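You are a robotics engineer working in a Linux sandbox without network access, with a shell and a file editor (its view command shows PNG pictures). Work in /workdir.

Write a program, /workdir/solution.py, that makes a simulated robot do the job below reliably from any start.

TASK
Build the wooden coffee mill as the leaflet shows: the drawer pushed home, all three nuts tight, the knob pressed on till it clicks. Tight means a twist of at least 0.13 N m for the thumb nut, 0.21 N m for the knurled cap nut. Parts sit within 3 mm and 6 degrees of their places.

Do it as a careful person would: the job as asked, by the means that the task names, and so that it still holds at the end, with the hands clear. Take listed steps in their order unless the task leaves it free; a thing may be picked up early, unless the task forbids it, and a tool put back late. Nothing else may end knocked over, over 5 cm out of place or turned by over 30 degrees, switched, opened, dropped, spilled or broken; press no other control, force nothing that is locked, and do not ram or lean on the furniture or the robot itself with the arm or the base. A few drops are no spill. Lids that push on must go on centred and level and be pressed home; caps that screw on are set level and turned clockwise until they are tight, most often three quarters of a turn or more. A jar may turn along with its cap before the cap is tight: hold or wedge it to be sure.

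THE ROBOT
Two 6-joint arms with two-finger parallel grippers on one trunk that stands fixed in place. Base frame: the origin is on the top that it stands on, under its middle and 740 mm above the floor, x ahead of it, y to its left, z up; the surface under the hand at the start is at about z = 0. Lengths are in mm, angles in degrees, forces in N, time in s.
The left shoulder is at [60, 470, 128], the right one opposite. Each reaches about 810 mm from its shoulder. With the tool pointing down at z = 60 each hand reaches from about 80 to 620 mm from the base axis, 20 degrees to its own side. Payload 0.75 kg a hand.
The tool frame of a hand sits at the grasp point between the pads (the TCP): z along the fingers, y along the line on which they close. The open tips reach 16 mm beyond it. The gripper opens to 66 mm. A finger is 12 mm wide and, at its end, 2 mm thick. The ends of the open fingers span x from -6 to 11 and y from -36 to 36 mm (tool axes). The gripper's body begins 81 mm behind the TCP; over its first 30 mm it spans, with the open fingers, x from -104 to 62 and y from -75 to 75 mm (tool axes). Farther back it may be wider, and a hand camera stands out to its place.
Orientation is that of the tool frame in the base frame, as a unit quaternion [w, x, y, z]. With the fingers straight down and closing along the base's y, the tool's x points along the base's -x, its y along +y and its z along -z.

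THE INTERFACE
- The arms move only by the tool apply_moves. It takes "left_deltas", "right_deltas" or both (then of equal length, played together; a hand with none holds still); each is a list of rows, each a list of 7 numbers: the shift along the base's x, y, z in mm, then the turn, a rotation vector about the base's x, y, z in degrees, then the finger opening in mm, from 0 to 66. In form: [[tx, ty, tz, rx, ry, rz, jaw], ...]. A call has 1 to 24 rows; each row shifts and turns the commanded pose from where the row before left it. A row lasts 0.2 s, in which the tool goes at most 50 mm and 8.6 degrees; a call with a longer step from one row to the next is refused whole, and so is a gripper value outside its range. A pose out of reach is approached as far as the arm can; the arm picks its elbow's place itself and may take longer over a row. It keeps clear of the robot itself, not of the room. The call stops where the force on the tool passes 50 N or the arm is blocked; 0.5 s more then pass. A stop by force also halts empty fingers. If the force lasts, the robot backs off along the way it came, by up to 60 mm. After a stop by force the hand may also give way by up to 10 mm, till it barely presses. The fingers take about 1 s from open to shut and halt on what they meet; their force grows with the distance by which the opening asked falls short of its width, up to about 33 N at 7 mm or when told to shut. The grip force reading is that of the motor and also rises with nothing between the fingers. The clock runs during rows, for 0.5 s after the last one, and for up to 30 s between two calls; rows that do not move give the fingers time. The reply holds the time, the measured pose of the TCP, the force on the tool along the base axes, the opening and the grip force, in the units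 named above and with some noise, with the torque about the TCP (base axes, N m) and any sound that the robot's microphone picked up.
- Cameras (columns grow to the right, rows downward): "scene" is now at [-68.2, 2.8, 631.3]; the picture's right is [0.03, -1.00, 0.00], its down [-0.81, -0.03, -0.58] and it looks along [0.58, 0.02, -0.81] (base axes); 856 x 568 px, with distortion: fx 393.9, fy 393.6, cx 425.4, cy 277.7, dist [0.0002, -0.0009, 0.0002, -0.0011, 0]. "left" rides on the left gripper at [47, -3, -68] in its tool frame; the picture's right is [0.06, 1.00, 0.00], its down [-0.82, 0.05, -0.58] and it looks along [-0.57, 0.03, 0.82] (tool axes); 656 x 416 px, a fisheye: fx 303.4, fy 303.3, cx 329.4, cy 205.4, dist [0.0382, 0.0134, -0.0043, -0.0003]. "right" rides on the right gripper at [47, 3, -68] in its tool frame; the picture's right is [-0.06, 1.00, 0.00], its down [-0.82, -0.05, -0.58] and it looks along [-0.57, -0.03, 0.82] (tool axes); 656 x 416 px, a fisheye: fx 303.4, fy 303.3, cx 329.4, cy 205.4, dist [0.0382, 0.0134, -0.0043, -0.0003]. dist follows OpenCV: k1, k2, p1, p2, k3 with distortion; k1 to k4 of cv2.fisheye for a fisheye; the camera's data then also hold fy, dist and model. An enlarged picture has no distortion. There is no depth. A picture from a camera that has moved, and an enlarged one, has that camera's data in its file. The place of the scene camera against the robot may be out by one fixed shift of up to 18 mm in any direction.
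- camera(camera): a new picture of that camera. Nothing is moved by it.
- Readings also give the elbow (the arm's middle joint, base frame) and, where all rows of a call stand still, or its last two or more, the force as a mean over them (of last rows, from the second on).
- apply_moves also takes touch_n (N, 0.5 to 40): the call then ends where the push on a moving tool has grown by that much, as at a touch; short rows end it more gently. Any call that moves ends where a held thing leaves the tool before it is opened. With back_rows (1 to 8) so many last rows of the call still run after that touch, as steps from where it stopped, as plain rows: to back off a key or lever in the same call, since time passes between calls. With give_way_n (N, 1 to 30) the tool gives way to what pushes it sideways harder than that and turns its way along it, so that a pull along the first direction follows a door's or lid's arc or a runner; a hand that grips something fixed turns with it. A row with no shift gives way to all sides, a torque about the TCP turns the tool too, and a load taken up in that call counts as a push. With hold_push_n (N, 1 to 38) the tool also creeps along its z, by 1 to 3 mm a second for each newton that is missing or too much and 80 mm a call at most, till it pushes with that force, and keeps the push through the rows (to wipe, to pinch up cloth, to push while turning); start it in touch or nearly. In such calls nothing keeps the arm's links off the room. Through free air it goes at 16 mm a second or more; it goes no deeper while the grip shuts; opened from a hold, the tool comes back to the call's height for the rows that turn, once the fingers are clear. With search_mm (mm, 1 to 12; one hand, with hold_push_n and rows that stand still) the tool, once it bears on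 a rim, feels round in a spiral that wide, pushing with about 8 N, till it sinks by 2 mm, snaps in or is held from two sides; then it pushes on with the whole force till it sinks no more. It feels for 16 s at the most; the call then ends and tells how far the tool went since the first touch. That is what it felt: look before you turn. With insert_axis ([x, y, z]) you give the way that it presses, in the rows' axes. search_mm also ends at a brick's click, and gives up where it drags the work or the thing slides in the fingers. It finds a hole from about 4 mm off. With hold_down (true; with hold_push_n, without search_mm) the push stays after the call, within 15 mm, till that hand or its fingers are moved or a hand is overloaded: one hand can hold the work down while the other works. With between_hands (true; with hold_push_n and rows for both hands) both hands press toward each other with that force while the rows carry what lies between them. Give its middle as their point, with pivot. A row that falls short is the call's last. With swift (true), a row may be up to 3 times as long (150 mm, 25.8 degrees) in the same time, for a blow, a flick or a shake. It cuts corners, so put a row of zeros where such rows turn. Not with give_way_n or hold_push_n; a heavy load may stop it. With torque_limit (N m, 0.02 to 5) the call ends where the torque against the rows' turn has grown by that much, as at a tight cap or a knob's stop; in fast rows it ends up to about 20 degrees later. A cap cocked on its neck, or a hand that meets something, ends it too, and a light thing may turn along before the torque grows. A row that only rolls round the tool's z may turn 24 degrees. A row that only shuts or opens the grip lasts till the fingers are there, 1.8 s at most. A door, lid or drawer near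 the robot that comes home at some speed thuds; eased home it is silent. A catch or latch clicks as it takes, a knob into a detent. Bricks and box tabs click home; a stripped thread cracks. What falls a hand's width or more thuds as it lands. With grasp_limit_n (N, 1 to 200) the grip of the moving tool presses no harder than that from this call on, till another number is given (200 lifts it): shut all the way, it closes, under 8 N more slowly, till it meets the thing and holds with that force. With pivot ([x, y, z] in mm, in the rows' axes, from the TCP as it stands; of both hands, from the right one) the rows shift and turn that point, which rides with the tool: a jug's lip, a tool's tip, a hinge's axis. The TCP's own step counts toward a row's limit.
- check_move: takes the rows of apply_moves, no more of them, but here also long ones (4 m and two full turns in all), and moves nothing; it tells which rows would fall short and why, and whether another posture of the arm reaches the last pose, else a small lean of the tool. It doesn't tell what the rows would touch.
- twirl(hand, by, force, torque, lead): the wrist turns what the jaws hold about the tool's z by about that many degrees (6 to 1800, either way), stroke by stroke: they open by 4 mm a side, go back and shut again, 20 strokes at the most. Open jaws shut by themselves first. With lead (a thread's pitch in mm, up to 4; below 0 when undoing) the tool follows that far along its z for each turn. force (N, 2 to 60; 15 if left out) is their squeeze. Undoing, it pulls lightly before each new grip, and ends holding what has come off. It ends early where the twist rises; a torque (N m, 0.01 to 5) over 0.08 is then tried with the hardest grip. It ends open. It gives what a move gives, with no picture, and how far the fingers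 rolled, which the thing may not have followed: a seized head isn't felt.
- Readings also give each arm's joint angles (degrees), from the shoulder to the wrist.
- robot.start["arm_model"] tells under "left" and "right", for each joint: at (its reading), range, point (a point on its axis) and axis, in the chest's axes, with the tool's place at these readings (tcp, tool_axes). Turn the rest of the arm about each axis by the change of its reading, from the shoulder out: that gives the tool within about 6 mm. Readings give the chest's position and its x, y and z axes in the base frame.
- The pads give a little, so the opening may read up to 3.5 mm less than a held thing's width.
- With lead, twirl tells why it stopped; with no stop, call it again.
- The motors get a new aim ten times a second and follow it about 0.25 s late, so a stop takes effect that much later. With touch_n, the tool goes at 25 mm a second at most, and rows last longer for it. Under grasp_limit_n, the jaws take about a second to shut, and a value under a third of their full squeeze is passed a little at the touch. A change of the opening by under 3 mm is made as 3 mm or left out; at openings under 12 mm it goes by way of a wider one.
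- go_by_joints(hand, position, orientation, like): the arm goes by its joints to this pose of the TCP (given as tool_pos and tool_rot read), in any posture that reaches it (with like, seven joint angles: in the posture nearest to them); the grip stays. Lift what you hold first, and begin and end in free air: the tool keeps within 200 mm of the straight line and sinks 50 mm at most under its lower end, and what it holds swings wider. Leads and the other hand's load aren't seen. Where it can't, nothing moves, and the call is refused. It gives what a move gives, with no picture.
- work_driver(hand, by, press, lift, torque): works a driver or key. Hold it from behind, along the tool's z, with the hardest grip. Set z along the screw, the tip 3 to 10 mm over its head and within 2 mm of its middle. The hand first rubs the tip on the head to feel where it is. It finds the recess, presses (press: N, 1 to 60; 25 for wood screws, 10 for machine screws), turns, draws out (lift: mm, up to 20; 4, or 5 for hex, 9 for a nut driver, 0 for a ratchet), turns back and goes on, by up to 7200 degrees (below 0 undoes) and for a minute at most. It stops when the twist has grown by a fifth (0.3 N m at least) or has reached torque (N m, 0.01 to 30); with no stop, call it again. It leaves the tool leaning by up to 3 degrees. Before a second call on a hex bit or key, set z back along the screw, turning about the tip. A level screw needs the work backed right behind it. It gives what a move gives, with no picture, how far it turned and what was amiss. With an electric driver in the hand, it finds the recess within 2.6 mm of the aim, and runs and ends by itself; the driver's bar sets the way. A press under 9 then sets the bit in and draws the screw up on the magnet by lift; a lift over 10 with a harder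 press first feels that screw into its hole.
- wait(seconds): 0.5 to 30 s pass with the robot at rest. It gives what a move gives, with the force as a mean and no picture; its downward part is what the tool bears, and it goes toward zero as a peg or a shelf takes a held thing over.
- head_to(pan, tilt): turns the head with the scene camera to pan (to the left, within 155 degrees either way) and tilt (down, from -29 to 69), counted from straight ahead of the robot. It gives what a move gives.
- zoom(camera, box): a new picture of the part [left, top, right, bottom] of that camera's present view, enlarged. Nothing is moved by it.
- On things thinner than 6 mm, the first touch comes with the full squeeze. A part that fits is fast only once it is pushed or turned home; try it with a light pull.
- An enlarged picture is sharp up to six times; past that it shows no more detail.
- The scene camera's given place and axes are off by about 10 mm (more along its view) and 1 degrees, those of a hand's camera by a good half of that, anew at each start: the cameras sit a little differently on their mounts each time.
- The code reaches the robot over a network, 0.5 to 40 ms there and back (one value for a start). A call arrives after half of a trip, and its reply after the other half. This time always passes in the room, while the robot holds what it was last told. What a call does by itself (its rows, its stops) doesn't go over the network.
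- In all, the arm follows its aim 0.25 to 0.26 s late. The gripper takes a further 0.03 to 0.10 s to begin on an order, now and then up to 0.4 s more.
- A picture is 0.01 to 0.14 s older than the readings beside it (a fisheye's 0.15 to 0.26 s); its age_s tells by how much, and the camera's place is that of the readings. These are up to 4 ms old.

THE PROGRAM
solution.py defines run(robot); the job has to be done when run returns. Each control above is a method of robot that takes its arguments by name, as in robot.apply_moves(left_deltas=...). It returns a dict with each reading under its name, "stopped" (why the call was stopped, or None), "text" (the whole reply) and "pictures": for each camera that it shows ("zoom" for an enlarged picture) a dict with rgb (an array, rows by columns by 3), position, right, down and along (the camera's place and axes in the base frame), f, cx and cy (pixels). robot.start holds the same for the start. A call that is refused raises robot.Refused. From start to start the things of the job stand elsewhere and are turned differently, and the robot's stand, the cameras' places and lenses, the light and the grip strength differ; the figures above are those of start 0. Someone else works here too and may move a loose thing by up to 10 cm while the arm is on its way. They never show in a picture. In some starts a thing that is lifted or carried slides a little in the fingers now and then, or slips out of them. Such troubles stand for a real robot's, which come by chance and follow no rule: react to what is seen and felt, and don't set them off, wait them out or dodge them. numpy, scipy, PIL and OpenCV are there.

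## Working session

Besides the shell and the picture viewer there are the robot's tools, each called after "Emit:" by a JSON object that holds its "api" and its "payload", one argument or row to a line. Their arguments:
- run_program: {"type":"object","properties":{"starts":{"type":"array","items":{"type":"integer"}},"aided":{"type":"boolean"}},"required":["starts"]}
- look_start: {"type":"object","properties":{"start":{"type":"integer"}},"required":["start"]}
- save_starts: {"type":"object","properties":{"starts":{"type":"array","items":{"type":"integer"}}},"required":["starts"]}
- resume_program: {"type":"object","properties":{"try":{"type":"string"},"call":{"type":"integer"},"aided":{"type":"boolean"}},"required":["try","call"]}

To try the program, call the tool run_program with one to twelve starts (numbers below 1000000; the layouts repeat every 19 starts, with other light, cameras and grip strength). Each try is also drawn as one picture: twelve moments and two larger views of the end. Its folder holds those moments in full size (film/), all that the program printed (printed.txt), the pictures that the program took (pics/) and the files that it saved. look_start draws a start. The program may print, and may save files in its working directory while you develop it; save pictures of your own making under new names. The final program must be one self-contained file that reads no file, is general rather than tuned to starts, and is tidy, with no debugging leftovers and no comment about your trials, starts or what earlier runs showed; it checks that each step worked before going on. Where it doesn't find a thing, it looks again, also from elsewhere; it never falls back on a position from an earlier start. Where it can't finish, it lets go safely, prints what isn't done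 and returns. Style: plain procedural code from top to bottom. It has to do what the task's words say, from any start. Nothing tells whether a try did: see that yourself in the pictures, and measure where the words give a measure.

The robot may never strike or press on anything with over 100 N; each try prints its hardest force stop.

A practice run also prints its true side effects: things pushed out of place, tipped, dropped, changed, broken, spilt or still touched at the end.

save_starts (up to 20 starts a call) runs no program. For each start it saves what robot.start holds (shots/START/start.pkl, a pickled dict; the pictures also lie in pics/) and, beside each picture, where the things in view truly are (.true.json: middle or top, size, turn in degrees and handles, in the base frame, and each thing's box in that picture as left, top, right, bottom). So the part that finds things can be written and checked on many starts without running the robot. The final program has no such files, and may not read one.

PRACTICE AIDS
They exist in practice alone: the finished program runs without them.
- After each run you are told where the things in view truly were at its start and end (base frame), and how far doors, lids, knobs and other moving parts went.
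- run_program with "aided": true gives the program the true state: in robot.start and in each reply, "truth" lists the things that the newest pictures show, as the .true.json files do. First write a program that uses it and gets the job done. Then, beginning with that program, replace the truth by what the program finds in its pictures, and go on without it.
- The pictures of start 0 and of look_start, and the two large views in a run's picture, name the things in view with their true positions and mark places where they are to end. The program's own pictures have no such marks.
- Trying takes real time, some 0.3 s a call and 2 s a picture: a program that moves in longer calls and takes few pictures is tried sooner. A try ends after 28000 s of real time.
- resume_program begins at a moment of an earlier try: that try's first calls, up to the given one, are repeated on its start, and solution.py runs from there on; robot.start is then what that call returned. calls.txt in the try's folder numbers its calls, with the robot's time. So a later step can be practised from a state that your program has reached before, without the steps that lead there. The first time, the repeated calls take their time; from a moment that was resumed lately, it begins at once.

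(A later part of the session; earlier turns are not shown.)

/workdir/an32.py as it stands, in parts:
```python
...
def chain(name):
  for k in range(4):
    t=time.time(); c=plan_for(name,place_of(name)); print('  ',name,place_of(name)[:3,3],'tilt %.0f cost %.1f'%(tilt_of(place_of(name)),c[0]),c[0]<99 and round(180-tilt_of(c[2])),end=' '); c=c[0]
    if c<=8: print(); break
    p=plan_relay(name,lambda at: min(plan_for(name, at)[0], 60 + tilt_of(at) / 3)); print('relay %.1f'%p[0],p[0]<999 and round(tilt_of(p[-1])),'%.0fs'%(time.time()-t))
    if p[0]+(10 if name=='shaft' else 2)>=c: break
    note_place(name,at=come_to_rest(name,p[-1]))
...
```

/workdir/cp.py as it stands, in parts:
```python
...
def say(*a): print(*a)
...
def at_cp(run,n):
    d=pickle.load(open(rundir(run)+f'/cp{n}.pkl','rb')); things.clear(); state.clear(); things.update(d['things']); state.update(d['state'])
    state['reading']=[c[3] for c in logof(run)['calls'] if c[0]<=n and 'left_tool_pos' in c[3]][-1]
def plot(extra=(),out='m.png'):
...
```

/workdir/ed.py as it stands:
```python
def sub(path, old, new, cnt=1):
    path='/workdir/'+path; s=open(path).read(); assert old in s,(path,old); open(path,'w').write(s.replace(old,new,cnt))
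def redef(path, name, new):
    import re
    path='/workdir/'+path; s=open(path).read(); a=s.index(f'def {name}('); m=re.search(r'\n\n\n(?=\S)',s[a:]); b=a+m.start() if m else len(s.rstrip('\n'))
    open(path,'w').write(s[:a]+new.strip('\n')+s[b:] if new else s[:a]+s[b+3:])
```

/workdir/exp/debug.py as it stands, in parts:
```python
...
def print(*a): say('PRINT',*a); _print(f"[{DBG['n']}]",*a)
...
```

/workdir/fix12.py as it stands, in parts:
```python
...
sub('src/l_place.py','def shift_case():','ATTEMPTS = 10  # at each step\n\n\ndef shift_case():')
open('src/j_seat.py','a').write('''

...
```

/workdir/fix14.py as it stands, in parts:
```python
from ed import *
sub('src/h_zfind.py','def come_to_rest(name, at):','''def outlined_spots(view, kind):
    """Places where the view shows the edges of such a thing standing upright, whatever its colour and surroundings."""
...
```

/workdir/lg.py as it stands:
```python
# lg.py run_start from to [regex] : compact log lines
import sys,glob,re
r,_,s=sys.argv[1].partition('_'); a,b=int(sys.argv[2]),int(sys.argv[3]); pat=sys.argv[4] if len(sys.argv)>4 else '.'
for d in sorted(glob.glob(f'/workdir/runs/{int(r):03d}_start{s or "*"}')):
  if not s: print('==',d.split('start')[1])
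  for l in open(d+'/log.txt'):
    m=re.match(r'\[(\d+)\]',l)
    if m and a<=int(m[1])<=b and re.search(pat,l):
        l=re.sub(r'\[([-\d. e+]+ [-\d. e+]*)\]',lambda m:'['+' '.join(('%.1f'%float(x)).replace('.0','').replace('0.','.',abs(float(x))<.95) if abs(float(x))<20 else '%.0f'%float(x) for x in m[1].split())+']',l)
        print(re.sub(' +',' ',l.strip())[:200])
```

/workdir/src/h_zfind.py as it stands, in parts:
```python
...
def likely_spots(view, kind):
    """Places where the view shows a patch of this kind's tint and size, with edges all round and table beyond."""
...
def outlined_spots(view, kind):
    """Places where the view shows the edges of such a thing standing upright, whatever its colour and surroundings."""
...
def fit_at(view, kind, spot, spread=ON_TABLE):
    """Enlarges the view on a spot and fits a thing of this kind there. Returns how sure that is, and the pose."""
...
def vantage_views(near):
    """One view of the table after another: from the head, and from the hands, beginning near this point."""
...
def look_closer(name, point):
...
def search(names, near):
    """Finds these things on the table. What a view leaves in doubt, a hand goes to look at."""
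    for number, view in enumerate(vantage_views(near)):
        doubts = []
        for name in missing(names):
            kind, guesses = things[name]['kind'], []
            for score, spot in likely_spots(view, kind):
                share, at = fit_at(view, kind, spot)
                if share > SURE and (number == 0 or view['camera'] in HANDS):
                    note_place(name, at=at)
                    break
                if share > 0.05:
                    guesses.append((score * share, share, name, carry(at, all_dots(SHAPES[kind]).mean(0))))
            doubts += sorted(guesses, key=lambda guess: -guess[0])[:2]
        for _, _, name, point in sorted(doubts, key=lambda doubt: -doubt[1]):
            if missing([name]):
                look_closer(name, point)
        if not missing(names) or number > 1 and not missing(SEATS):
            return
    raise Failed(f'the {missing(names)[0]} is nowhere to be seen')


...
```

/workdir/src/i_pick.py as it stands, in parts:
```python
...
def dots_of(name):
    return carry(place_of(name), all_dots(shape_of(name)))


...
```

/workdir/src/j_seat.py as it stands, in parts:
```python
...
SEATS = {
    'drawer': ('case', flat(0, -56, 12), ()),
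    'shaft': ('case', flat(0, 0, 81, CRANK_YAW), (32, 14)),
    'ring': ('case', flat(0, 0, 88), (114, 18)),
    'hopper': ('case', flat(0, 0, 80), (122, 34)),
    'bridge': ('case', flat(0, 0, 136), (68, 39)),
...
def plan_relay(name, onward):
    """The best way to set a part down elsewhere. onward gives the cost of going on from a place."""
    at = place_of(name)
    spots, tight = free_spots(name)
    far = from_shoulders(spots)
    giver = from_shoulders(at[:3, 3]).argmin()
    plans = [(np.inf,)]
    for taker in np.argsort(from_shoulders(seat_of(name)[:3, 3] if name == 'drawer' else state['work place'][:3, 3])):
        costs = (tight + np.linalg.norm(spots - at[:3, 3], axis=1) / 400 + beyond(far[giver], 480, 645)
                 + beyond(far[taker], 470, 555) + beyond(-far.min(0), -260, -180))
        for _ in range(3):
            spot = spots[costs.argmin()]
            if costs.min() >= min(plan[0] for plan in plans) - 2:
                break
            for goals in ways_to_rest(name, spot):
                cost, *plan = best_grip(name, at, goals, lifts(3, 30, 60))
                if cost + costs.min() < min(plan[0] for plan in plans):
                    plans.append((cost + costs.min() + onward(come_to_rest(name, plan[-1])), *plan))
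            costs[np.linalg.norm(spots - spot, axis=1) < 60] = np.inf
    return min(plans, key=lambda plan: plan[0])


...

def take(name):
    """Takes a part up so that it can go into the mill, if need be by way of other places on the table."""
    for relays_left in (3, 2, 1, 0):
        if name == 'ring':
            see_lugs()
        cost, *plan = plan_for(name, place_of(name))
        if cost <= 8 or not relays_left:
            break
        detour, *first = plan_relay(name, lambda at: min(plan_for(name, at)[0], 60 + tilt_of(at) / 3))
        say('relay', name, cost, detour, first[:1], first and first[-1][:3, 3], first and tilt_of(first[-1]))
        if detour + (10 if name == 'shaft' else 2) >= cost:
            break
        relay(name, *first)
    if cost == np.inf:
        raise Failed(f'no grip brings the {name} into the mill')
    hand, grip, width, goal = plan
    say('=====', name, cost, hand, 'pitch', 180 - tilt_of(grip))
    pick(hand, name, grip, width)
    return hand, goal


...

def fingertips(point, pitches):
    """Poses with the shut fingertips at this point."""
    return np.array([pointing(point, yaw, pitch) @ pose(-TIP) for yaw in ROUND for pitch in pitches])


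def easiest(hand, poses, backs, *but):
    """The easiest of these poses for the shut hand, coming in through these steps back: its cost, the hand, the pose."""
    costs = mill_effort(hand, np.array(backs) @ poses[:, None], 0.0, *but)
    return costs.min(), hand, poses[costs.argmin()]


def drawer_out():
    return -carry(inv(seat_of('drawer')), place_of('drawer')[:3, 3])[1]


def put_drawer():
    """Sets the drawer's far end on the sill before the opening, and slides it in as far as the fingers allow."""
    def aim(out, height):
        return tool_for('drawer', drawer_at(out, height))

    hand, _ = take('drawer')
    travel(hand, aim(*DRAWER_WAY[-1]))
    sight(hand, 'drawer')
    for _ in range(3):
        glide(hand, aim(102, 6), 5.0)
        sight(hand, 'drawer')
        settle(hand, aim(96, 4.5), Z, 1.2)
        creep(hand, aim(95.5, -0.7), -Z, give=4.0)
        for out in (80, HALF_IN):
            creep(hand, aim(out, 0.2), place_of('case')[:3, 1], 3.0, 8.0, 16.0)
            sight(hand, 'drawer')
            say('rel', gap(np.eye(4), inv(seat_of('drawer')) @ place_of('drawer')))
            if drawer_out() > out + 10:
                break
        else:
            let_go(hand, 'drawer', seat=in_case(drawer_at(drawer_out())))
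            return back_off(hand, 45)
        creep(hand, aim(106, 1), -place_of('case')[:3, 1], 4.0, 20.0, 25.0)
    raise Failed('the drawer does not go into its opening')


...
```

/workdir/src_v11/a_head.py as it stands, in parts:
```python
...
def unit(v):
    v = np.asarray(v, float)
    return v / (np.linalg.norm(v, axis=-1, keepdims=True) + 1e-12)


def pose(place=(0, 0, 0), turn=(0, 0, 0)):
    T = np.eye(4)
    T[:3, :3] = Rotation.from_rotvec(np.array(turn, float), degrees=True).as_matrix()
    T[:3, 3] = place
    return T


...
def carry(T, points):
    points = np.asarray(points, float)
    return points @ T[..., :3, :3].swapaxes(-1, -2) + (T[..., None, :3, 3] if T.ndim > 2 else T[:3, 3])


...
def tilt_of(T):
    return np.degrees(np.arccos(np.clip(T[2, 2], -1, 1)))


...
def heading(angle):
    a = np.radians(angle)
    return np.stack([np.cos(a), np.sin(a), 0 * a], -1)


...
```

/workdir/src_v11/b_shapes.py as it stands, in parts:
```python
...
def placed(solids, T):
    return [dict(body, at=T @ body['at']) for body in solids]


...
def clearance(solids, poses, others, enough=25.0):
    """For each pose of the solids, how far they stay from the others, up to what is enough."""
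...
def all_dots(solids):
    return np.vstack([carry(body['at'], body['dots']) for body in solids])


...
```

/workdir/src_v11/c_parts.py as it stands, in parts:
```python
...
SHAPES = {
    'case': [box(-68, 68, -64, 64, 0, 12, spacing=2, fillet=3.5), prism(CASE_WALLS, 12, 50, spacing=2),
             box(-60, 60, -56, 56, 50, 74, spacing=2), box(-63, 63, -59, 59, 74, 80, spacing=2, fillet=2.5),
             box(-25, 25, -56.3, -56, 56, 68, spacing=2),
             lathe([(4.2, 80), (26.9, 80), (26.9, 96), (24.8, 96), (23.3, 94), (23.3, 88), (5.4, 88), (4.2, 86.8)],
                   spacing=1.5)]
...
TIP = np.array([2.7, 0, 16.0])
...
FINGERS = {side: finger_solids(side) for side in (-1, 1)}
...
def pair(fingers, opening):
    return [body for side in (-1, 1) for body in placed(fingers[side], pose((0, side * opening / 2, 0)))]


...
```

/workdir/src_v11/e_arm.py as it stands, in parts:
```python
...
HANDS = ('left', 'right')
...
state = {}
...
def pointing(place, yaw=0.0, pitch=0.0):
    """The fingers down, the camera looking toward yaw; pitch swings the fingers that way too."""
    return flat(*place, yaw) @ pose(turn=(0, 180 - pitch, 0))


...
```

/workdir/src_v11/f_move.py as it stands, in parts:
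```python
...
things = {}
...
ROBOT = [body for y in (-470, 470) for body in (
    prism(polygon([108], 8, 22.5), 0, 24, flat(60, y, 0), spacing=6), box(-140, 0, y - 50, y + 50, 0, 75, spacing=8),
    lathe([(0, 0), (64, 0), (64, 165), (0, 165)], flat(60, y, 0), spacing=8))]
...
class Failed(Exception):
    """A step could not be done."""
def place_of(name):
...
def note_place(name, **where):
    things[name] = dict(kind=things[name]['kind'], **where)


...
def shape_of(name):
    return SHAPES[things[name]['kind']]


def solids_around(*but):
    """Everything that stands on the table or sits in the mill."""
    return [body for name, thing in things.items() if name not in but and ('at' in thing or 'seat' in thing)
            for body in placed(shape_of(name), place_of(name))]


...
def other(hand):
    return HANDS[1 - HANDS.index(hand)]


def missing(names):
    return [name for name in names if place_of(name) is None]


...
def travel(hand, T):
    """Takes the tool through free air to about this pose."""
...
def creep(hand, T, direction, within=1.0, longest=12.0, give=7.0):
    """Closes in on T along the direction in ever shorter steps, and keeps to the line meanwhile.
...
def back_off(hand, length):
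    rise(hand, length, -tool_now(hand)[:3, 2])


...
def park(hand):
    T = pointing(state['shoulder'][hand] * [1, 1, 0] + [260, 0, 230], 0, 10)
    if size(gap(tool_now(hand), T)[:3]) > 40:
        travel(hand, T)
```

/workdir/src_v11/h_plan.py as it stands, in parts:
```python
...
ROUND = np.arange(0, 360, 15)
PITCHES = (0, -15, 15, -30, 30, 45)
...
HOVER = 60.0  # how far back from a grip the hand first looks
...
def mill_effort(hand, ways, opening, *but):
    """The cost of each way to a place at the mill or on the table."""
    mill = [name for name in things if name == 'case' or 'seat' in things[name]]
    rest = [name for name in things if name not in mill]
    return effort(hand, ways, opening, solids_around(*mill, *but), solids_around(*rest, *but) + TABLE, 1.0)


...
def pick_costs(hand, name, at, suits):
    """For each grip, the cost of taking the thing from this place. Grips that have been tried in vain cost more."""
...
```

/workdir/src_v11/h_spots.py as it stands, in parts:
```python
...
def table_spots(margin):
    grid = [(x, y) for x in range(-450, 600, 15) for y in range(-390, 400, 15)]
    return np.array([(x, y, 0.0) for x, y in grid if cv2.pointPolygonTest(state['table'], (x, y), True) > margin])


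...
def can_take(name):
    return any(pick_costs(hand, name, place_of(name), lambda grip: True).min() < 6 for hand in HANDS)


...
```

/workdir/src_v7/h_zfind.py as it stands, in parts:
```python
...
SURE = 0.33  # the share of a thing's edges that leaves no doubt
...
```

```bash
cd /workdir && cat > an49.py <<'E'
exec(open('cp.py').read())
at_cp('36_33',879)
print({n:(list(t.keys())) for n,t in things.items()})
print(place_of('knob'), tilt_of(place_of('knob')))
print(place_of('case'))
plot()
E
python3 an49.py; cat src/e_arm.py | sed -n 95,175p; grep -n "def clearance" -A22 src/b_shapes.py; cat ed.py
```

```text
{'case': ['kind', 'at'], 'leaflet': ['kind', 'at'], 'drawer': ['kind', 'seat'], 'hopper': ['kind', 'seat'], 'bridge': ['kind', 'seat'], 'crank': ['kind', 'seat'], 'wheel': ['kind', 'seat'], 'collar': ['kind', 'seat'], 'thumb nut 1': ['kind', 'seat'], 'thumb nut 2': ['kind', 'seat'], 'knob': ['kind', 'at'], 'ring': ['kind', 'seat'], 'shaft': ['kind', 'seat'], 'block': ['kind', 'at'], 'cap nut': ['kind', 'seat']}
[[ -0.07  -0.82   0.57 123.52]
 [  0.1   -0.57  -0.81 147.82]
 [  0.99   0.     0.13  12.34]
 [  0.     0.     0.     1.  ]] 82.72529635794231
[[  0.99   0.15   0.   222.3 ]
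 [ -0.15   0.99  -0.01  61.98]
 [ -0.     0.01   1.    -0.7 ]
 [  0.     0.     0.     1.  ]]


def sag(angles):
    """How far each joint hangs beyond its command."""
    return np.array([0, max(stretch(angles) - 140, 0) / 310, 0.55, 0, 0, 0])


def friction(angles):
    """How far each joint trails its command."""
    return np.array([0.1, max(stretch(angles) - 40, 150) / 550, 0.45, 0.13, 0.14, 0.1])


def relax(hand):
    """Takes all push out of the arm: it gets a known command under which it stays where it is."""
    angles = angles_now(hand)
    state['slack'][hand] = np.zeros(6)
    state['command'][hand] = T = arm_pose(hand, angles - sag(angles))
    try:
        ask('go_by_joints', hand=hand, position=T[:3, 3].tolist(), like=list(reading(hand, 'joint angles')),
            orientation=np.roll(Rotation.from_matrix(T[:3, :3]).as_quat(), 1).tolist())
    except state['robot'].Refused:
        state['command'][hand] = arm_pose(hand, angles)


def play(hand, rows, **options):
    """Plays rows of any number. A stop takes the push out of both arms."""
    for first in range(0, len(rows), 24):
        deltas = [[*map(float, row), float(state['jaw'][hand])] for row in rows[first:first + 24]]
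        reply = ask('apply_moves', **{hand + '_deltas': deltas}, **options)
        for row in rows[first:first + 24]:
            state['command'][hand] = nudge(state['command'][hand], row)
        if reply['stopped'] or 'out of reach' in reply['text']:
            for either in HANDS:
                relax(either)
            if 'left the tool' in reply['text'] and held_by(hand):
                raise Failed(f'the {held_by(hand)} slipped from the fingers')
            break
    return reply


def command_angles(hand, commands):
    """Takes the command through these joint angles."""
    poses, rows = [state['command'][hand], *arm_pose(hand, np.array(commands))], []
    for A, B in zip(poses, poses[1:]):
        move = gap(A, B)
        parts = int(max(size(move[:3]) / 49, size(move[3:]) / 8.5)) + 1
        rows += [move / parts] * parts
    return play(hand, rows + [STILL])


def follow(hand, way, step=40.0, keep=1.0):
    """Takes the arm from the first of these joint angles through the others, and takes up its slack as it goes.

    keep is the share that stays, from row to row, of what the command is ahead beyond the slack.
    """
    commands, slack = [], state['slack'][hand]
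    ahead = arm_angles(hand, state['command'][hand]) + sag(way[0]) - slack - way[0]
    for a, b in zip(way, way[1:]):
        poses = arm_pose(hand, np.linspace(a, b, 7))
        moves = np.array([gap(A, B) for A, B in zip(poses, poses[1:])])
        longest = max(np.linalg.norm(moves[:, :3], axis=1).max() / step, np.linalg.norm(moves[:, 3:], axis=1).max() / 7.5)
        count = int(6 * longest) + 1
        for angles in np.linspace(a, b, count + 1)[1:]:
            slack, ahead = np.clip(slack + 3 * (b - a) / count, -friction(angles), friction(angles)), keep * ahead
            commands.append(angles - sag(angles) + slack + ahead)
    state['slack'][hand] = slack
    return command_angles(hand, commands)


def press(hand, angles, force):
    """Sets the command so that the joints, standing at these angles, press the fingertips with this force vector."""
    tips = carry(tool_at(hand, angles + np.vstack([np.zeros(6), 0.1 * np.eye(6)])), [TIP])[:, 0]
    torques = np.degrees((tips[1:] - tips[0]) @ force) / 100
    start = arm_angles(hand, state['command'][hand])
    return command_angles(hand, np.linspace(start, angles - sag(angles) + torques / STIFFNESS, 4)[1:])


def roll(hand, angle, step=23.5, **options):
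    """Turns the last joint alone; clockwise as seen from behind the hand."""
    count = int(abs(angle) / step) + 1
    return play(hand, [np.r_[0, 0, 0, state['command'][hand][:3, 2] * angle / count]] * count + [STILL], **options)
110:def clearance(solids, poses, others, enough=25.0):
111-    """For each pose of the solids, how far they stay from the others, up to what is enough."""
112-    room = np.full(len(poses), enough)
113-    middles = np.array([carry(other['at'], (other['low'] + other['high']) / 2) for other in others])
114-    radii = np.array([size(other['high'] - other['low']) / 2 for other in others])
115-    for body in solids:
116-        at, radius = poses @ body['at'], size(body['high'] - body['low']) / 2
117-        middle = carry(at, [(body['low'] + body['high']) / 2])
118-        close = np.linalg.norm(middle - middles, axis=-1) < radius + radii + enough
119-        for k in np.flatnonzero(close.any(0)):
120-            other, which = others[k], np.flatnonzero(close[:, k] & (room > -3))
121-            which = which[distance(other, carry(inv(other['at']), middle[which, 0])) < radius + room[which]]
122-            if len(which):
123-                between = inv(other['at']) @ at[which]
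124-                room[which] = np.minimum.reduce([room[which], distance(other, carry(between, body['dots'])).min(1),
125-                                                 distance(body, carry(inv(between), other['dots'])).min(1)])
126-    return room
127-
128-
129-def all_dots(solids):
130-    return np.vstack([carry(body['at'], body['dots']) for body in solids])
131-
132-
def sub(path, old, new, cnt=1):
    path='/workdir/'+path; s=open(path).read(); assert old in s,(path,old); open(path,'w').write(s.replace(old,new,cnt))
def redef(path, name, new):
    import re
    path='/workdir/'+path; s=open(path).read(); a=s.index(f'def {name}('); m=re.search(r'\n\n\n(?=\S)',s[a:]); b=a+m.start() if m else len(s.rstrip('\n'))
    open(path,'w').write(s[:a]+new.strip('\n')+s[b:] if new else s[:a]+s[b+3:])
```

View /workdir/m.png

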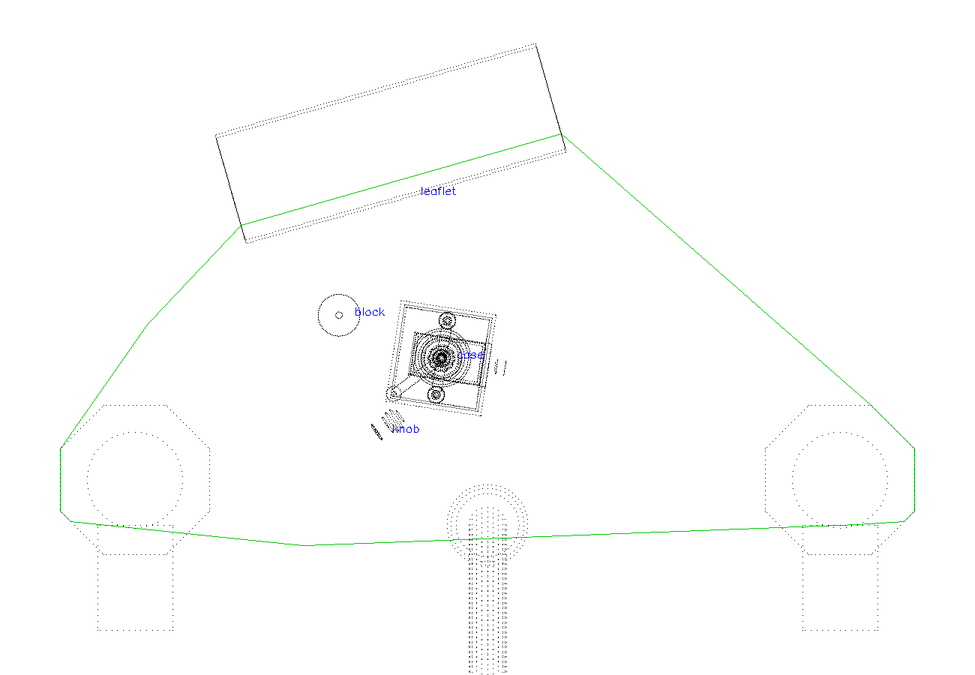

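```bash
cd /workdir && python3 lg.py 36_33 800 1000 | head -90; cat src/c_parts.py | sed -n 60,98p
```

```text
[801] fit mix share 0.38 moved [-.7 .9 .2 .2 .4 -.4] 0.7s
[801] fit cap nut share 0.36 moved [-.4 -1.7 -.7 -.5 .3 8.1] 0.3s
[801] nut [-.4 -1.7 -.7 -.5 .3 8.1]
[801] off [.8 .2 -0 .1 -0 -0]
[802] roll -308 q [-68 28 63 1.9 88 -163] at [224 61 204] F [-0.3, -0.2, -0.7] T [0.13, 0.04, -0.03] 34.3 0.0
[804] fit mix share 0.41 moved [.6 .2 -1.1 .1 -.1 .3] 0.6s
[804] fit cap nut share 0.36 moved [.7 .4 1.6 -.2 .5 -1.4] 0.3s
[804] nut [.3 -1.3 .8 -.7 .8 6.6]
[804] off [.3 -1.6 2 .1 .1 0]
[805] move left 2 cmd [-.7 3.7 2.7] got [-.4 2 -.2] at [223 63 204] F [4.5 -13.4 4] gap 34.3
[806] off [0 .2 1.9 -.1 -.1 0]
[807] move left 3 cmd [0 0 0] got [0 0 0] at [223 63 204] F [1.5 -4.5 1.1] gap 22.6 {'grasp_limit_n': 200}
[808] roll 8 q [-68 27 64 2 88 -155] at [224 63 204] F [-1.6, 3.5, 0.1] T [-0.08, -0.03, 0.02] 22.6 31.3
[809] roll 8 q [-68 27 64 2 88 -147] at [224 63 204] F [-1.3, 3.8, -1.7] T [-0.1, -0.11, 0.13] 22.6 31.2
[810] roll 8 q [-68 27 64 1.9 88 -140] at [225 63 204] F [-0.1, 3.2, -0.6] T [-0.11, -0.02, 0.13] 22.6 31.2
[811] roll 8 q [-68 27 64 2 88 -132] at [225 63 203] F [-1.1, 2.6, -0.4] T [-0.19, 0.0, 0.21] 22.6 31.2
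[812] roll 8 q [-68 27 64 2 88 -124] at [226 63 203] F [0.0, 1.0, -0.1] T [-0.14, 0.03, 0.25] 22.6 30.8
[813] roll 8 q [-68 27 64 2 88 -116] at [226 64 203] F [0.8, 1.2, 0.5] T [-0.07, 0.02, 0.27] 22.6 31.1
[814] roll 8 q [-68 27 64 2 87 -109] at [226 63 203] F [2.4, -4.1, -0.4] T [0.0, 0.11, 0.29] 22.6 31.0
[815] roll 8 q [-68 27 64 2 87 -101] at [226 63 203] F [2.4, -4.6, 0.4] T [0.1, 0.02, 0.33] 22.6 31.1
[816] roll 8 q [-68 27 64 2 87 -93] at [226 63 203] F [-0.7, 3.8, -1.3] T [-0.57, -0.09, 0.35] 22.6 30.3
[817] roll 8 q [-68 27 64 2 87 -85] at [227 64 204] F [0.6, -0.7, 0.5] T [-0.11, 0.04, 0.39] 22.6 31.0
[818] roll 8 q [-68 27 64 2 87 -77] at [227 63 204] F [2.3, -4.6, 0.8] T [0.05, 0.12, 0.41] 22.6 30.7
[819] roll 8 q [-68 27 64 2 87 -70] at [227 63 204] F [1.3, -5.1, 0.8] T [0.11, 0.04, 0.44] 22.6 31.2
[819] twists [0 2 13 13 21 25 27 29 33 35 39 41 44]
[820] roll -3 q [-68 27 64 2.1 87 -70] at [227 63 204] F [1.9, -1.1, 0.2] T [-0.03, 0.04, 0.06] 22.6 31.0
[821] move left 3 cmd [0 0 0] got [-3 -.6 -.2] at [224 62 204] F [.6 -.4 -1.4] gap 34.7
[822] move right 4 cmd [-1.2 -1 -.5] got [.3 -.2 -.5] at [287 5.4 177] F [-1.4 -1.7 -.9] gap 0.0
[824] move right 9 cmd [44 -35 25] got [45 -33 30] at [332 -28 205] F [-14.7 -10.6 -2.1] gap 0.0
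[825] move left 8 cmd [.3 -.8 50] got [-.2 1.3 52] at [224 64 256] F [-4.9 10.4 -7.3] gap 34.7
[826] move right 16 cmd [-16.3 -440 12.5] got [-12.9 -441 25] at [319 -469 230] F [7.8 .6 5] gap 0.0
[827] move left 12 cmd [-15.4 31 63] got [-12.8 26 57] at [211 90 312] F [1.4 .3 -5.2] gap 34.7
[828] move left 3 cmd [0 0 0] got [-.4 .5 .7] at [211 90 313] F [4.1 -10.4 4.3] gap 65.5
[829] fit mix share 0.37 moved [-.7 1.1 -.8 .1 0 -.5] 0.7s
[829] crank 0.36347447712839664 -30.294250303109898 -21.555029925411493
[830] move left 7 cmd [-16.4 39 -57] got [-17.6 40 -53] at [193 130 260] F [2 -7.5 4.1] gap 65.5
[832] fit mix share 0.39 moved [.4 -1.1 1.7 -0 .1 .3] 0.5s
[832] SEAT cap nut 0.4 [-.5 -.2 -.5 .1 -.3 -.4]
[832] CHECKPOINT cap nut resume at 830 1339.4
[833] move left 13 cmd [125 346 -36] got [128 340 -31] at [321 470 229] F [6.5 -.8 2] gap 65.5
[834] move right 15 cmd [-124 394 -107] got [-124 390 -108] at [196 -79 123] F [-.2 .2 4.7] gap 0.0
[835] move right 3 cmd [0 0 0] got [-.6 -.1 -1.6] at [195 -79 121] F [.5 -.6 .2] gap 65.9
[837] fit mix share 0.41 moved [.9 -.2 -1.4 -.4 -.5 -.5] 0.8s
[837] SEAT drawer 0.36 [-.6 .6 -.2 .6 -.1 .2]
[838] move right 15 cmd [126 -394 112] got [126 -391 109] at [321 -470 230] F [-.4 1.3 -6.9] gap 65.9
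[839] move left 14 cmd [-106 -389 84] got [-112 -381 82] at [209 89 311] F [-4.9 11.2 -8] gap 65.5
[840] fit mix share 0.38 moved [-0.9 .5 -1 .5 .1 .1] 0.7s
[840] crank 0.40327027098798557 -29.799265673583722 -20.942691331781415
[841] move left 13 cmd [13.8 -28 -84] got [14.8 -29 -82] at [223 61 229] F [.5 -3.1 4.9] gap 34.7
[843] fit mix share 0.41 moved [-.2 .2 1 .1 0 .3] 0.9s
[843] fit cap nut share 0.32 moved [-.6 .3 -.3 .2 -.3 30] 0.3s
[843] nut [-.6 .3 -.3 .2 -.3 29]
[844] move left 5 cmd [-3.1 1.3 -2.1] got [-1.1 .5 -11.2] at [222 61 218] F [6 -14.6 4.2] gap 34.7
[845] move left 5 cmd [1.2 -.1 -10.1] got [-.2 -.7 -9.3] at [222 60 208] F [6 -13.8 4.1] gap 34.7
[846] move left 4 cmd [1.5 .4 -5.5] got [.9 1 -3.7] at [223 61 205] F [4.2 -12.7 3.6] gap 34.7
[847] move left 3 cmd [-1.7 -1.6 -4.7] got [0 -1.1 -4.3] at [223 60 200] F [3.7 -9.6 4.7] gap 34.7
[847] off [.4 -.5 -2.1 -.2 -.3 -0]
[848] move left 3 cmd [0 0 0] got [-.3 .3 0] at [223 61 200] F [3.3 -10 4.6] gap 23.0 {'grasp_limit_n': 15}
[850] roll -156 q [-69 27 64 2.2 87 -78] at [224 61 200] F [3.7, -7.8, 2.1] T [0.19, 0.12, -0.05] 23.0 14.6
[851] move left 3 cmd [0 0 0] got [-.7 -.7 -.2] at [223 61 200] F [4.6 -9.6 4] gap 33.9 {'grasp_limit_n': 200}
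[852] move left 6 cmd [.7 -1.9 32] got [-.6 .3 35] at [222 61 235] F [-4 9.7 -5] gap 33.9
[853] move left 13 cmd [-13.3 33 85] got [-11.2 27 78] at [211 88 313] F [.9 -2.1 -4.5] gap 33.9
[854] move left 3 cmd [0 0 0] got [-.2 .7 1.4] at [211 88 314] F [-.3 -.4 -6.4] gap 65.9
[855] fit mix share 0.38 moved [-0 .2 -.7 -0 .1 -.2] 0.8s
[855] crank 0.33154855479133477 126.97749142753578 135.87586876947879
[855] relay knob 10.457273719749995 4.875244295078524 ['left'] [42 168 12.2] 82.98981818760596
[857] move left 26 cmd [-117 66 -239] got [-116 78 -231] at [95 166 83] F [-1 8 -.2] gap 44.1
[858] fit knob share 0.00 moved [-7.6 -20 0 -0 -0 .4] 0.4s
[858] PRINT Trying again, as the knob is not where it was.
[858] CHECKPOINT failed resume at 857 1397.8
[859] move left 21 cmd [197 -33 134] got [194 -41 135] at [289 125 218] F [-7.4 7.6 -4.9] gap 44.1
[860] move left 3 cmd [0 0 0] got [0 0 0] at [289 125 218] F [-6.6 6.6 -3.8] gap 65.9
[861] fit mix share 0.34 moved [1.2 -.8 .2 .2 -.1 -.1] 2.4s
[861] fit mix share 0.34 moved [1.2 -.8 .2 .2 -.1 -.1] 3.5s
[862] move left 9 cmd [-81 -33 105] got [-78 -36 95] at [211 89 313] F [0 .2 -6.1] gap 65.9
[863] fit mix share 0.38 moved [-1.2 .6 -1.2 .1 .1 .2] 0.7s
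[863] crank 0.3907339635881067 126.78957709019387 135.5618766899323
[864] move left 9 cmd [-174 98 -175] got [-171 106 -167] at [40 195 146] F [-2.5 -8.6 1.6] gap 65.9
[865] fit knob share 0.01 moved [15.1 -3.6 -.1 0 0 -9.1] 0.4s
[866] move left 14 cmd [284 287 86] got [281 274 84] at [320 469 230] F [1.6 -.9 -5.2] gap 65.9
[869] fit knob share 0.41 moved [-25 6.7 -2.9 .5 -.2 127] 1.3s
[869] FIT_AT scene knob [130 142] 0.41 [124 149 9.3] 83
[870] move left 14 cmd [-110 -390 78] got [-110 -380 81] at [210 90 311] F [-4.1 10.5 -8.9] gap 65.9
[871] fit mix share 0.39 moved [.2 -.4 .3 -0 .1 -0] 0.7s
[871] crank 0.3979003637730974 126.85446738646536 135.68614227996665
[871] relay knob inf inf [] [] []
[871] PRINT Trying again, as no grip brings the knob into the mill.
[871] CHECKPOINT failed resume at 870 1425.8
[872] move left 9 cmd [80 39 -99] got [81 36 -93] at [290 125 218] F [.8 -.7 4.7] gap 65.9
[873] fit mix share 0.34 moved [1.1 -.6 -.2 .2 -.1 -.1] 2.3s
    [(1.24, 1.62, -0.7), (4.9, 3.7, -20.55)], [(1.24, 1.62, -0.7), (-3.49, 3.7, -20.94)]])
TIP = np.array([2.7, 0, 16.0])


def finger_solids(side):
    """One finger as wedges that widen toward its root, with its pad at y = 0."""
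    wedges = []
    for near, far, x0, x1 in ((0, 4, -3.5, 8.3), (4, 12, -6.5, 10), (12, 24, -11, 12.5), (24, 42, -18, 16),
                              (42, 55, -23, 19), (55, 62, -25, 25), (62, 97, -35, 28)):
        back = [min(1.8 + 0.45 * v, 42) for v in (near, far)]
        outline = [(0, 16 - far), (back[1], 16 - far), (back[0], 16 - near), (0, 16 - near)]
        outline = [(side * y, z) for y, z in outline][::side]
        wedges.append(prism(outline, x0, x1, at=pose(turn=120 * unit([1, 1, 1])), spacing=3 + far / 20))
    return wedges


def finger_screen(side):
    """A plate through one finger that hides from the hand's camera what that finger hides."""
    back, far = (a + (b - a) * 80 / (a[2] - b[2]) for a, b in FINGER_EDGES[[3, 2]] * [1, side, 1])
    corners = np.array([(8.3, 0.3 * side, 16.8), back + X, far - X, (-2.9, -0.5 * side, 16.6)])
    at = pose(corners[0])
    normal = unit(np.cross(back - corners[0], far - corners[0]))
    at[:3, :3] = np.array([unit(back - corners[0]), np.cross(normal, unit(back - corners[0])), normal]).T
    return prism(carry(inv(at), corners)[:, :2], -0.4, 0.4, at=at, spacing=10)


FINGERS = {side: finger_solids(side) for side in (-1, 1)}
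SCREENS = {side: [finger_screen(side)] for side in (-1, 1)}
PALM = [box(-36, 36, -78, 78, -135, -81, spacing=8), box(-108, -36, -30, 30, -165, -81, spacing=10),
        box(34, 66, -18, 18, -110, -56, spacing=6), lathe([(0, -245), (48, -245), (48, -135), (0, -135)], spacing=15)]
FOREARM = [lathe([(0, z), (34, z), (34, z + 35), (34, z + 70), (0, z + 70)], spacing=12) for z in (-90, -160, -230)]


def pair(fingers, opening):
    return [body for side in (-1, 1) for body in placed(fingers[side], pose((0, side * opening / 2, 0)))]


def hand_solids(opening):
    return pair(FINGERS, opening) + PALM
```

```bash
cd /workdir && cat > fix15.py <<'E'
exec(open('ed.py').read())
sub('src/j_seat.py','''def take(name):
''','''def fingertips(point, pitches):
    """Poses with the shut fingertips at this point."""
    return np.array([pointing(point, yaw, pitch) @ pose(-TIP) for yaw in ROUND for pitch in pitches])


def plan_shove(name, shift):
    """The best way to push a part over the table by this shift: its cost, the hand, where it begins, and the shift."""
    at, dots, steps = place_of(name), dots_of(name), np.array([pose(share * shift) for share in np.linspace(0, 1, 5)])
    middle = (dots.min(0) + dots.max(0)) / 2 * [1, 1, 0]
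    room = clearance(shape_of(name), steps @ at, solids_around(name) + ROBOT, 60.0)
    if room.min() < min(room[0] - 1, 5) or np.linalg.norm(table_spots(0) - middle - shift, axis=1).min() > 15:
        return np.inf,
    onward = min(pick_costs(hand, name, steps[-1] @ at, lambda grip: True).min() for hand in HANDS) - room[-1] / 10
    poses = fingertips(middle + 4 * Z - 110 * unit(shift), PITCHES)
    for _ in range(6):
        poses[:, :3, 3] += (clearance(pair(FINGERS, 0), poses, placed(shape_of(name), at), 60.0) - 6)[:, None] * unit(shift)
    ways = np.hstack([poses[:, None] @ [pose(-HOVER * Z), pose(-HOVER / 2 * Z)], steps @ poses[:, None]])
    costs = np.array([mill_effort(hand, ways, 0.0, name) for hand in HANDS]) + np.abs(poses[:, :3, 0] @ unit(shift))
    i, j = np.unravel_index(costs.argmin(), costs.shape)
    return costs[i, j] + onward, HANDS[i], poses[j], shift


def shove_clear(name):
    """Pushes a part that is too hemmed in for any grip into the open, with the shut fingertips."""
    cost, *plan = min((plan_shove(name, length * heading(side)) for side in ROUND[::2] for length in (45, 80)),
                      key=lambda plan: plan[0])
    say('SHOVE', name, cost, plan[:1], plan[2:])
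    if cost < np.inf:
        hand, T, shift = plan
        park(other(hand))
        state['jaw'][hand], state['handled'] = 0, name
        travel(hand, T @ pose(-HOVER * Z))
        if creep(hand, T, T[:3, 2], 2.0) < 5:
            short = creep(hand, pose(shift) @ T, unit(shift), 3.0, 8.0)
            note_place(name, at=pose(shift - (short + 6) * unit(shift)) @ place_of(name))
        back_off(hand, 50)


def take(name):
''')
sub('src/j_seat.py','''def fingertips(point, pitches):
    """Poses with the shut fingertips at this point."""
    return np.array([pointing(point, yaw, pitch) @ pose(-TIP) for yaw in ROUND for pitch in pitches])


def easiest''','def easiest')
sub('src/j_seat.py','''    if cost == np.inf:
        raise Failed(f'no grip brings''','''    if cost == np.inf:
        if not can_take(name):
            shove_clear(name)
        raise Failed(f'no grip brings''')
sub('src/h_zfind.py','''            for score, spot in likely_spots(view, kind):
''','''            for score, spot in itertools.chain(likely_spots(view, kind), outlined_spots(view, kind)):
''')
E
python3 fix15.py && ./build.sh exp/debug.py exp/full.py && python3 chk.py; cat > an49.py <<'E'
exec(open('cp.py').read())
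import time
at_cp('36_33',879)
print(can_take('knob'))
t=time.time()
for side in ROUND[::2]:
  for L in (45,80):
    p=plan_shove('knob',L*heading(side))
    print(side,L,p[0],p[1:2],p[2][:3,3] if len(p)>1 else '',180-tilt_of(p[2]) if len(p)>1 else '')
print(time.time()-t)
E
python3 an49.py; cat an48.py; cat exp/debug.py exp/full.py; grep -n "def shifts_that_fit" -A32 src/d_fit.py
```

```text
2679 solution.py
unused ['finger_solids', 'finger_screen', 'Image', 'begin', 'restore', 'again']
False
0 45 inf ()  
0 80 inf ()  
30 45 inf ()  
30 80 inf ()  
60 45 inf ()  
60 80 inf ()  
90 45 inf ('left',) [136.5   94.29  20.  ] 0.0
90 80 inf ('left',) [136.5   94.29  20.  ] 0.0
120 45 inf ('left',) [157.65  96.53  20.  ] 0.0
120 80 inf ('left',) [157.65  96.53  20.  ] 0.0
150 45 inf ('left',) [172.85 112.18  20.  ] 0.0
150 80 inf ('left',) [172.85 112.18  20.  ] 0.0
180 45 inf ('left',) [173.5  133.16  20.  ] 0.0
180 80 inf ('left',) [173.5  133.16  20.  ] 0.0
210 45 inf ('left',) [167.15 150.86  20.  ] 0.0
210 80 inf ('left',) [167.15 150.86  20.  ] 0.0
240 45 4.295171511841965 ('left',) [145.84 167.51  18.76] 15.0
240 80 7.677538244588685 ('left',) [145.44 166.37  18.76] 15.0
270 45 inf ()  
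270 80 inf ()  
300 45 inf ()  
300 80 inf ()  
330 45 inf ()  
330 80 inf ()  
8.074254035949707
from cp import *
import re
for d in sorted(glob.glob('runs/036_*')):
    run='36_'+d.split('start')[1]; n=int(re.search(r'\[(\d+)\] CHECKPOINT surveyed',open(d+'/log.txt').read())[1])
    at_cp(run,n); L=logof(run); k=[c[0] for c in L['calls'] if c[1]=='head_to'][1]
    state['reading']=[c[3] for c in L['calls'] if c[0]<=k and 'left_tool_pos' in c[3]][-1]
    fs=[f for f in sorted(glob.glob(d+'/pics/0*_scene.png'))[1:] if abs(json.load(open(f[:-3]+'json'))['along'][1])<.1]
    v=load(fs[0]); v=dict(v,camera='scene',at=v['at']@state['head']); out=[]
    for name in('ring','cap nut','shaft','thumb nut 1','collar','wheel','hopper'):
        keep=things[name]; note_place(name,near=0*Z); t=time.time()
        r=[(s,size((p-keep['at'][:3,3])[:2])) for s,p in outlined_spots(v,keep['kind'])]; things[name]=keep
        out.append(name[:4]+' '+' '.join(('*%.2f' if e<12 else '%.2f')%s for s,e in r[:2]).replace('0.','.'))
    print(run,' | '.join(out),'%.1fs'%(time.time()-t))
import pickle,time,copy
from PIL import Image
np.set_printoptions(precision=2,suppress=True,linewidth=200)
DBG=dict(n=0,views=[],t0=time.time(),calls=[],truth={})
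LOG=open('log.txt','w')
def say(*a): _print(f"[{DBG['n']}]",*a,file=LOG,flush=True)
_print=print
def print(*a): say('PRINT',*a); _print(f"[{DBG['n']}]",*a)
_ask=ask
def ask(control,**k):
    t=time.time(); r=_ask(control,**k); DBG['n']+=1; DBG.setdefault('times',[]).append((DBG['n'],control,time.time()-t,r.get('clock')))
    for t in r.get('truth',[]) if isinstance(r.get('truth'),list) else []: DBG['truth'][t['name']]=t; DBG['truths']=[u for u in DBG.get('truths',[]) if u['name']!=t['name'] or t['name']=='thumb nut' and size(np.subtract(u['centre'],t['centre']))>15]+[t]
    DBG['calls'].append((DBG['n'],control,k,{a:b for a,b in r.items() if a not in('pictures','text','truth')}))
    if 'left_tool_pos' in r and control!='camera': DBG['lastmove']=DBG['n']-DBG.get('skew',0)
    if r['stopped']: say('STOPPED',control,r['stopped'])
    extra=[l for l in r['text'].split('\n') if l.split(':')[0] not in robot_keys()]
    if extra and control not in('zoom','camera'): say('TEXT',' | '.join(extra)[:400])
    return r
def robot_keys(): return {'clock','chest position','chest axes','head pan, tilt',''}|{f'{h}_{k}' for h in HANDS for k in('tool_pos','tool_rot','ft_force','ft_torque','finger_gap','grip_force','joint angles','elbow','mean force')}|{f"{h} joints allow a turn about the tool's z of" for h in HANDS}
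def keep(v,hand):
    if 'n' in v: return v
    v['n']=DBG['n']; v['hand']=hand; hand=hand if hand in HANDS else 'left'
    DBG['views'].append(dict({k:v[k] for k in('at','f','centre','fisheye','n','hand')},jpg=cv2.imencode('.jpg',v['rgb'],[1,97,cv2.IMWRITE_JPEG_SAMPLING_FACTOR,cv2.IMWRITE_JPEG_SAMPLING_FACTOR_444])[1],q=angles_now(hand),tool=tool_now(hand),gap=reading(hand,'finger_gap'),things=copy.deepcopy(things),fits=[]))
    return v
_hand_view=hand_view
def hand_view(hand,*a,**k): return keep(_hand_view(hand,*a,**k),hand)
_zoom_in=zoom_in
def zoom_in(w,*a,**k): return keep(_zoom_in(w,*a,**k),w['camera'])
_fit_among=fit_among
def fit_among(solids,T,view,*a,**k):
    r=_fit_among(solids,T,view,*a,**k); kind=next((n for n,s in SHAPES.items() if s[0] is solids[0]),'mix')
    for v in DBG['views'][-3:]:
        if view.get('n')==v['n']: v['fits'].append((kind,r[0],r[1],T[0]))
    return r
_fit_near=fit_near
def fit_near(solids,T,view,*a,**k):
    t=time.time(); r=_fit_near(solids,T,view,*a,**k); T=T[0]; kind=next((n for n,s in SHAPES.items() if s is solids),'mix')
    say('fit',kind,'share %.2f'%r[1],'moved',gap(T,r[0]),'%.1fs'%(time.time()-t))
    for v in DBG['views'][-3:]:
        if view.get('n')==v['n']: v['fits'].append((kind,r[0],r[1],T))
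    return r
def dump():
    pickle.dump(dict(views=DBG['views'],calls=DBG['calls'],times=DBG.get('times'),things=things,state={k:v for k,v in state.items() if k not in('robot','reading','lens','scene')}),open('log.pkl','wb'))
    print('real time',round(time.time()-DBG['t0']),{c:(sum(t[1]==c for t in DBG['times']),round(sum(t[2] for t in DBG['times'] if t[1]==c))) for c in {t[1] for t in DBG.get('times',[])}},'began',time.strftime('%X',time.gmtime(DBG['t0'])))
TRUE={'mill case':'case','burr shaft':'shaft','ring burr':'ring','mill hopper':'hopper','bearing bridge':'bridge','nylon collar':'collar','notched wheel':'wheel','mill crank':'crank','mill drawer':'drawer','thumb nut':'thumb nut','knurled cap nut':'cap nut','crank knob':'knob','shaft block':'block','leaflet':'leaflet'}
def from_truth(truth):
    z0=next(t['foot_top_z'][0] for t in truth if t['name']=='mill case'); out={}
    for t in truth:
        kind=TRUE[t['name']]; name=kind
        if kind=='thumb nut': name='thumb nut 2' if 'thumb nut 1' in out else 'thumb nut 1'
        d=all_dots(SHAPES[kind]); mid=(d.min(0)+d.max(0))/2
        T=flat(*(np.array(t['centre'])-[0,0,z0]),t['yaw'])
        if kind in('thumb nut','cap nut'): T=T@flat(0,0,0,12)
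        if kind=='wheel': T=T@flat(0,0,0,-4)
        if kind=='knob': T=T@pose(turn=(0,-82,0))
        if kind=='block' and t['tilt']==90: T=T@pose(turn=(90,0,0))
        out[name]=dict(kind=kind,at=T@pose(-mid))
    return out
def begin(robot):
    state.update(robot=robot,reading=robot.start); learn_arms(robot.start)
    things.update(from_truth(robot.start['truth']))
    for hand in HANDS: calibrate_mount(hand,robot.start['pictures'][hand]); say(hand,'mount',state['mount'][hand][:3,3])
    for hand in HANDS: relax(hand)
def checkpoint(tag=''):
    pickle.dump(dict(things=things,state={k:v for k,v in state.items() if k not in('robot','reading')}),open(f'cp{DBG["n"]}.pkl','wb')); say('CHECKPOINT',tag,'resume at',DBG.get('lastmove'),round(state['reading']['clock'],1))
def restore(robot,run,n,call=None):
    import glob
    d=pickle.load(open(f'/workdir/runs/{run}/cp{n}.pkl','rb')); things.update(d['things']); state.update(d['state'],robot=robot,reading=robot.start); DBG['n']=call or n; state.setdefault('slack',{h:np.zeros(6) for h in HANDS})
_play=play
def play(hand,rows,**k):
    a=tool_now(hand); r=_play(hand,rows,**k)
    if DBG.get('verbose',True): say('  move',hand,len(rows),'cmd',np.sum(rows,0)[:3],'got',gap(a,tool_now(hand))[:3],'at',tool_now(hand)[:3,3],'F',np.array(reading(hand,'ft_force')),'gap',reading(hand,'finger_gap'),k or '')
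    return r
_roll=roll
def roll(hand,angle,*a,**k):
    v=DBG.get('verbose',True); DBG['verbose']=False; r=_roll(hand,angle,*a,**k); DBG['verbose']=v
    say('  roll',round(angle),'q',angles_now(hand),'at',tool_now(hand)[:3,3],'F',reading(hand,'ft_force'),'T',reading(hand,'ft_torque'),reading(hand,'finger_gap'),reading(hand,'grip_force')); return r
def truth_find(name):
    T=from_truth(list(DBG['truth'].values())) if 'nut' not in name or 'cap' in name else None
    r=ask('camera',camera='scene'); T=from_truth(r['truth']+([] if any(t['name']=='mill case' for t in r['truth']) else [DBG['truth']['mill case']]))
    c=[t['at'] for t in T.values() if t['kind']==things[name]['kind']]
    if c: note_place(name,at=min(c,key=lambda at:size(at[:3,3]-place_of(name)[:3,3]))); say('truth_find',name,place_of(name)[:3,3])
def again(f,*a):
    for k in range(3):
        try: return f(*a)
        except Failed as e:
            say('FAILED',e)
            if 'is not where' not in str(e) or 'case' in str(e): raise
            for h in HANDS: park(h)
            truth_find(str(e)[4:].split(' is not')[0])
_fit_at=fit_at
def fit_at(view,kind,spot,*a):
    r=_fit_at(view,kind,spot,*a); say('FIT_AT',view['camera'],kind,spot[:2],'%.2f'%r[0],r[1][:3,3],round(tilt_of(r[1]))); return r
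_run=run
def run(robot):
  try: _run(robot)
  except Exception:
    import traceback; print(traceback.format_exc()[-700:])
  finally: checkpoint(); dump()
_survey=survey
def survey():
    _survey()
    if 'mill case' not in DBG['truth']: return
    TR=from_truth(DBG['truths']); K=TR['case']['at']@inv(place_of('case')); out=[]
    for n,t in things.items():
        if 'at' not in t: out.append(n+' MISSING'); continue
        mid=all_dots(shape_of(n)).mean(0); e=min([size(carry(v['at'],mid)-carry(t['at'],mid)) for v in TR.values() if v['kind']==t['kind']] or [-1])
        if e>6: out.append(f'{n} {e:.0f}')
    print('survey off:',out,'case',gap(TR['case']['at'],place_of('case'))[[0,1,5]],round(time.time()-DBG['t0']),'s')
_ask2=ask
def ask(control,**k):
    r=_ask2(control,**k); tr=r.get('truth')
    c=isinstance(tr,list) and next((t for t in tr if t['name']=='mill case'),None)
    if c:
        for t in tr:
            p=carry(inv(flat(*c['centre'],c['yaw'])),np.array(t['centre'])); n=TRUE[t['name']]
            DBG.setdefault('rel',{})[n+('+-'[int(p[0]<0)] if n=='thumb nut' else '')]=(p,wrap(t['yaw']-c['yaw']),t['tilt'],DBG['n'])
    return r
_dump=dump
def dump():
    want={'shaft':(0,0,58),'ring':(0,0,19.5),'hopper':(0,0,27),'bridge':(0,0,63),'collar':(0,0,74.3),'wheel':(0,0,85),'crank':(20,34.5,103),'thumb nut+':(50,0,74),'thumb nut-':(-50,0,74),'cap nut':(0,0,113.4),'knob':(40,69.3,118.6),'drawer':(0,-24,-46)}
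    R=DBG.get('rel',{}); out=[]
    for n,w in want.items():
        if n in R:
            p,yaw,tilt,k=R[n]; e=size(p-w); a=wrap(yaw,180) if n in('ring','bridge','drawer') else wrap(yaw-60) if n=='crank' else 0
            if e>1.7 or abs(a)>4.5 or tilt>3 or n=='drawer': out.append(f'{n} {(p-w).round(1)} yaw {a:.1f} tilt {tilt} @{k}')
    if R: print('END',*out)
    _dump()
```

```bash
cd /workdir && cat > fix16.py <<'E'
exec(open('ed.py').read())
redef('src/h_zfind.py','search','''
def search_view(view, names, spotter, trusted):
    """Seeks these things in one view. What it leaves in doubt, a hand goes to look at."""
    doubts = []
    for name in missing(names):
        kind, guesses = things[name]['kind'], []
        for score, spot in spotter(view, kind):
            share, at = fit_at(view, kind, spot)
            if share > SURE and trusted:
                note_place(name, at=at)
                break
            if share > 0.05:
                guesses.append((score * share, share, name, carry(at, all_dots(SHAPES[kind]).mean(0))))
        doubts += sorted(guesses, key=lambda guess: -guess[0])[:2]
    for _, _, name, point in sorted(doubts, key=lambda doubt: -doubt[1]):
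        if missing([name]):
            look_closer(name, point)


def search(names, near):
    """Finds these things on the table: by their tints, or failing that by their outlines."""
    for spotter in (likely_spots, outlined_spots):
        for number, view in enumerate(vantage_views(near)):
            search_view(view, names, spotter, number == 0 or view['camera'] in HANDS)
            if not missing(names) or number > 1 and not missing(SEATS):
                return
    raise Failed(f'the {missing(names)[0]} is nowhere to be seen')
''')
sub('src/j_seat.py','''    plans = [(np.inf,)]
    for taker''','''    plans = [(np.inf,)]
    for taker''')
E
python3 fix16.py && ./build.sh exp/debug.py exp/full.py && python3 chk.py; grep -n "^FINGERS\|^SCREENS" src/*.py; cat chk.py; df -h /workdir | tail -1; du -sh runs
```

```text
2685 solution.py
unused ['finger_solids', 'finger_screen', 'Image', 'begin', 'restore', 'again']
src/c_parts.py:86:FINGERS = {side: finger_solids(side) for side in (-1, 1)}
src/c_parts.py:87:SCREENS = {side: [finger_screen(side)] for side in (-1, 1)}
import ast,builtins,symtable,sys,re
src=open('solution.py').read(); top=symtable.symtable(src,'s','exec'); names={s.get_name() for s in top.get_symbols() if s.is_assigned() or s.is_imported() or s.is_namespace()}|set(dir(builtins))
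used=set()
def walk(t):
    for s in t.get_symbols():
        if s.is_referenced() and (s.is_global() or t is top):
            used.add(s.get_name())
            if s.get_name() not in names: print('undefined',s.get_name(),'in',t.get_name())
        if t is not top and s.is_local() and not s.is_referenced() and s.get_name()!='_' and not any(s.get_name() in [x.get_name() for x in c.get_symbols()] for c in t.get_children()) and '-v' in sys.argv: print('unused local',s.get_name(),t.get_name())
    for c in t.get_children(): walk(c)
walk(top)
print('unused',[s.get_name() for s in top.get_symbols() if s.get_name() not in used])
tree=ast.parse(src); defs={}
for n in tree.body:
    if isinstance(n,ast.FunctionDef): defs.setdefault(n.name,n)
for n in ast.walk(tree):
    if isinstance(n,ast.Call) and isinstance(n.func,ast.Name) and n.func.id in defs and not any(isinstance(a,ast.Starred) for a in n.args):
        a=defs[n.func.id].args; k=len(n.args)
        if (k>len(a.args) and not a.vararg) or k+len(n.keywords)<len(a.args)-len(a.defaults): print('args',n.func.id,n.lineno)
/dev/vda        252G   26G   56G  32% /
24G	runs
```

```bash
cd /workdir && for d in runs/0[0-2]* runs/03[0-4]*; do rm -rf $d/pics $d/cp*.pkl $d/log.pkl; done; du -sh runs; cp -r src src_v12
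```

```text
15G	runs
```

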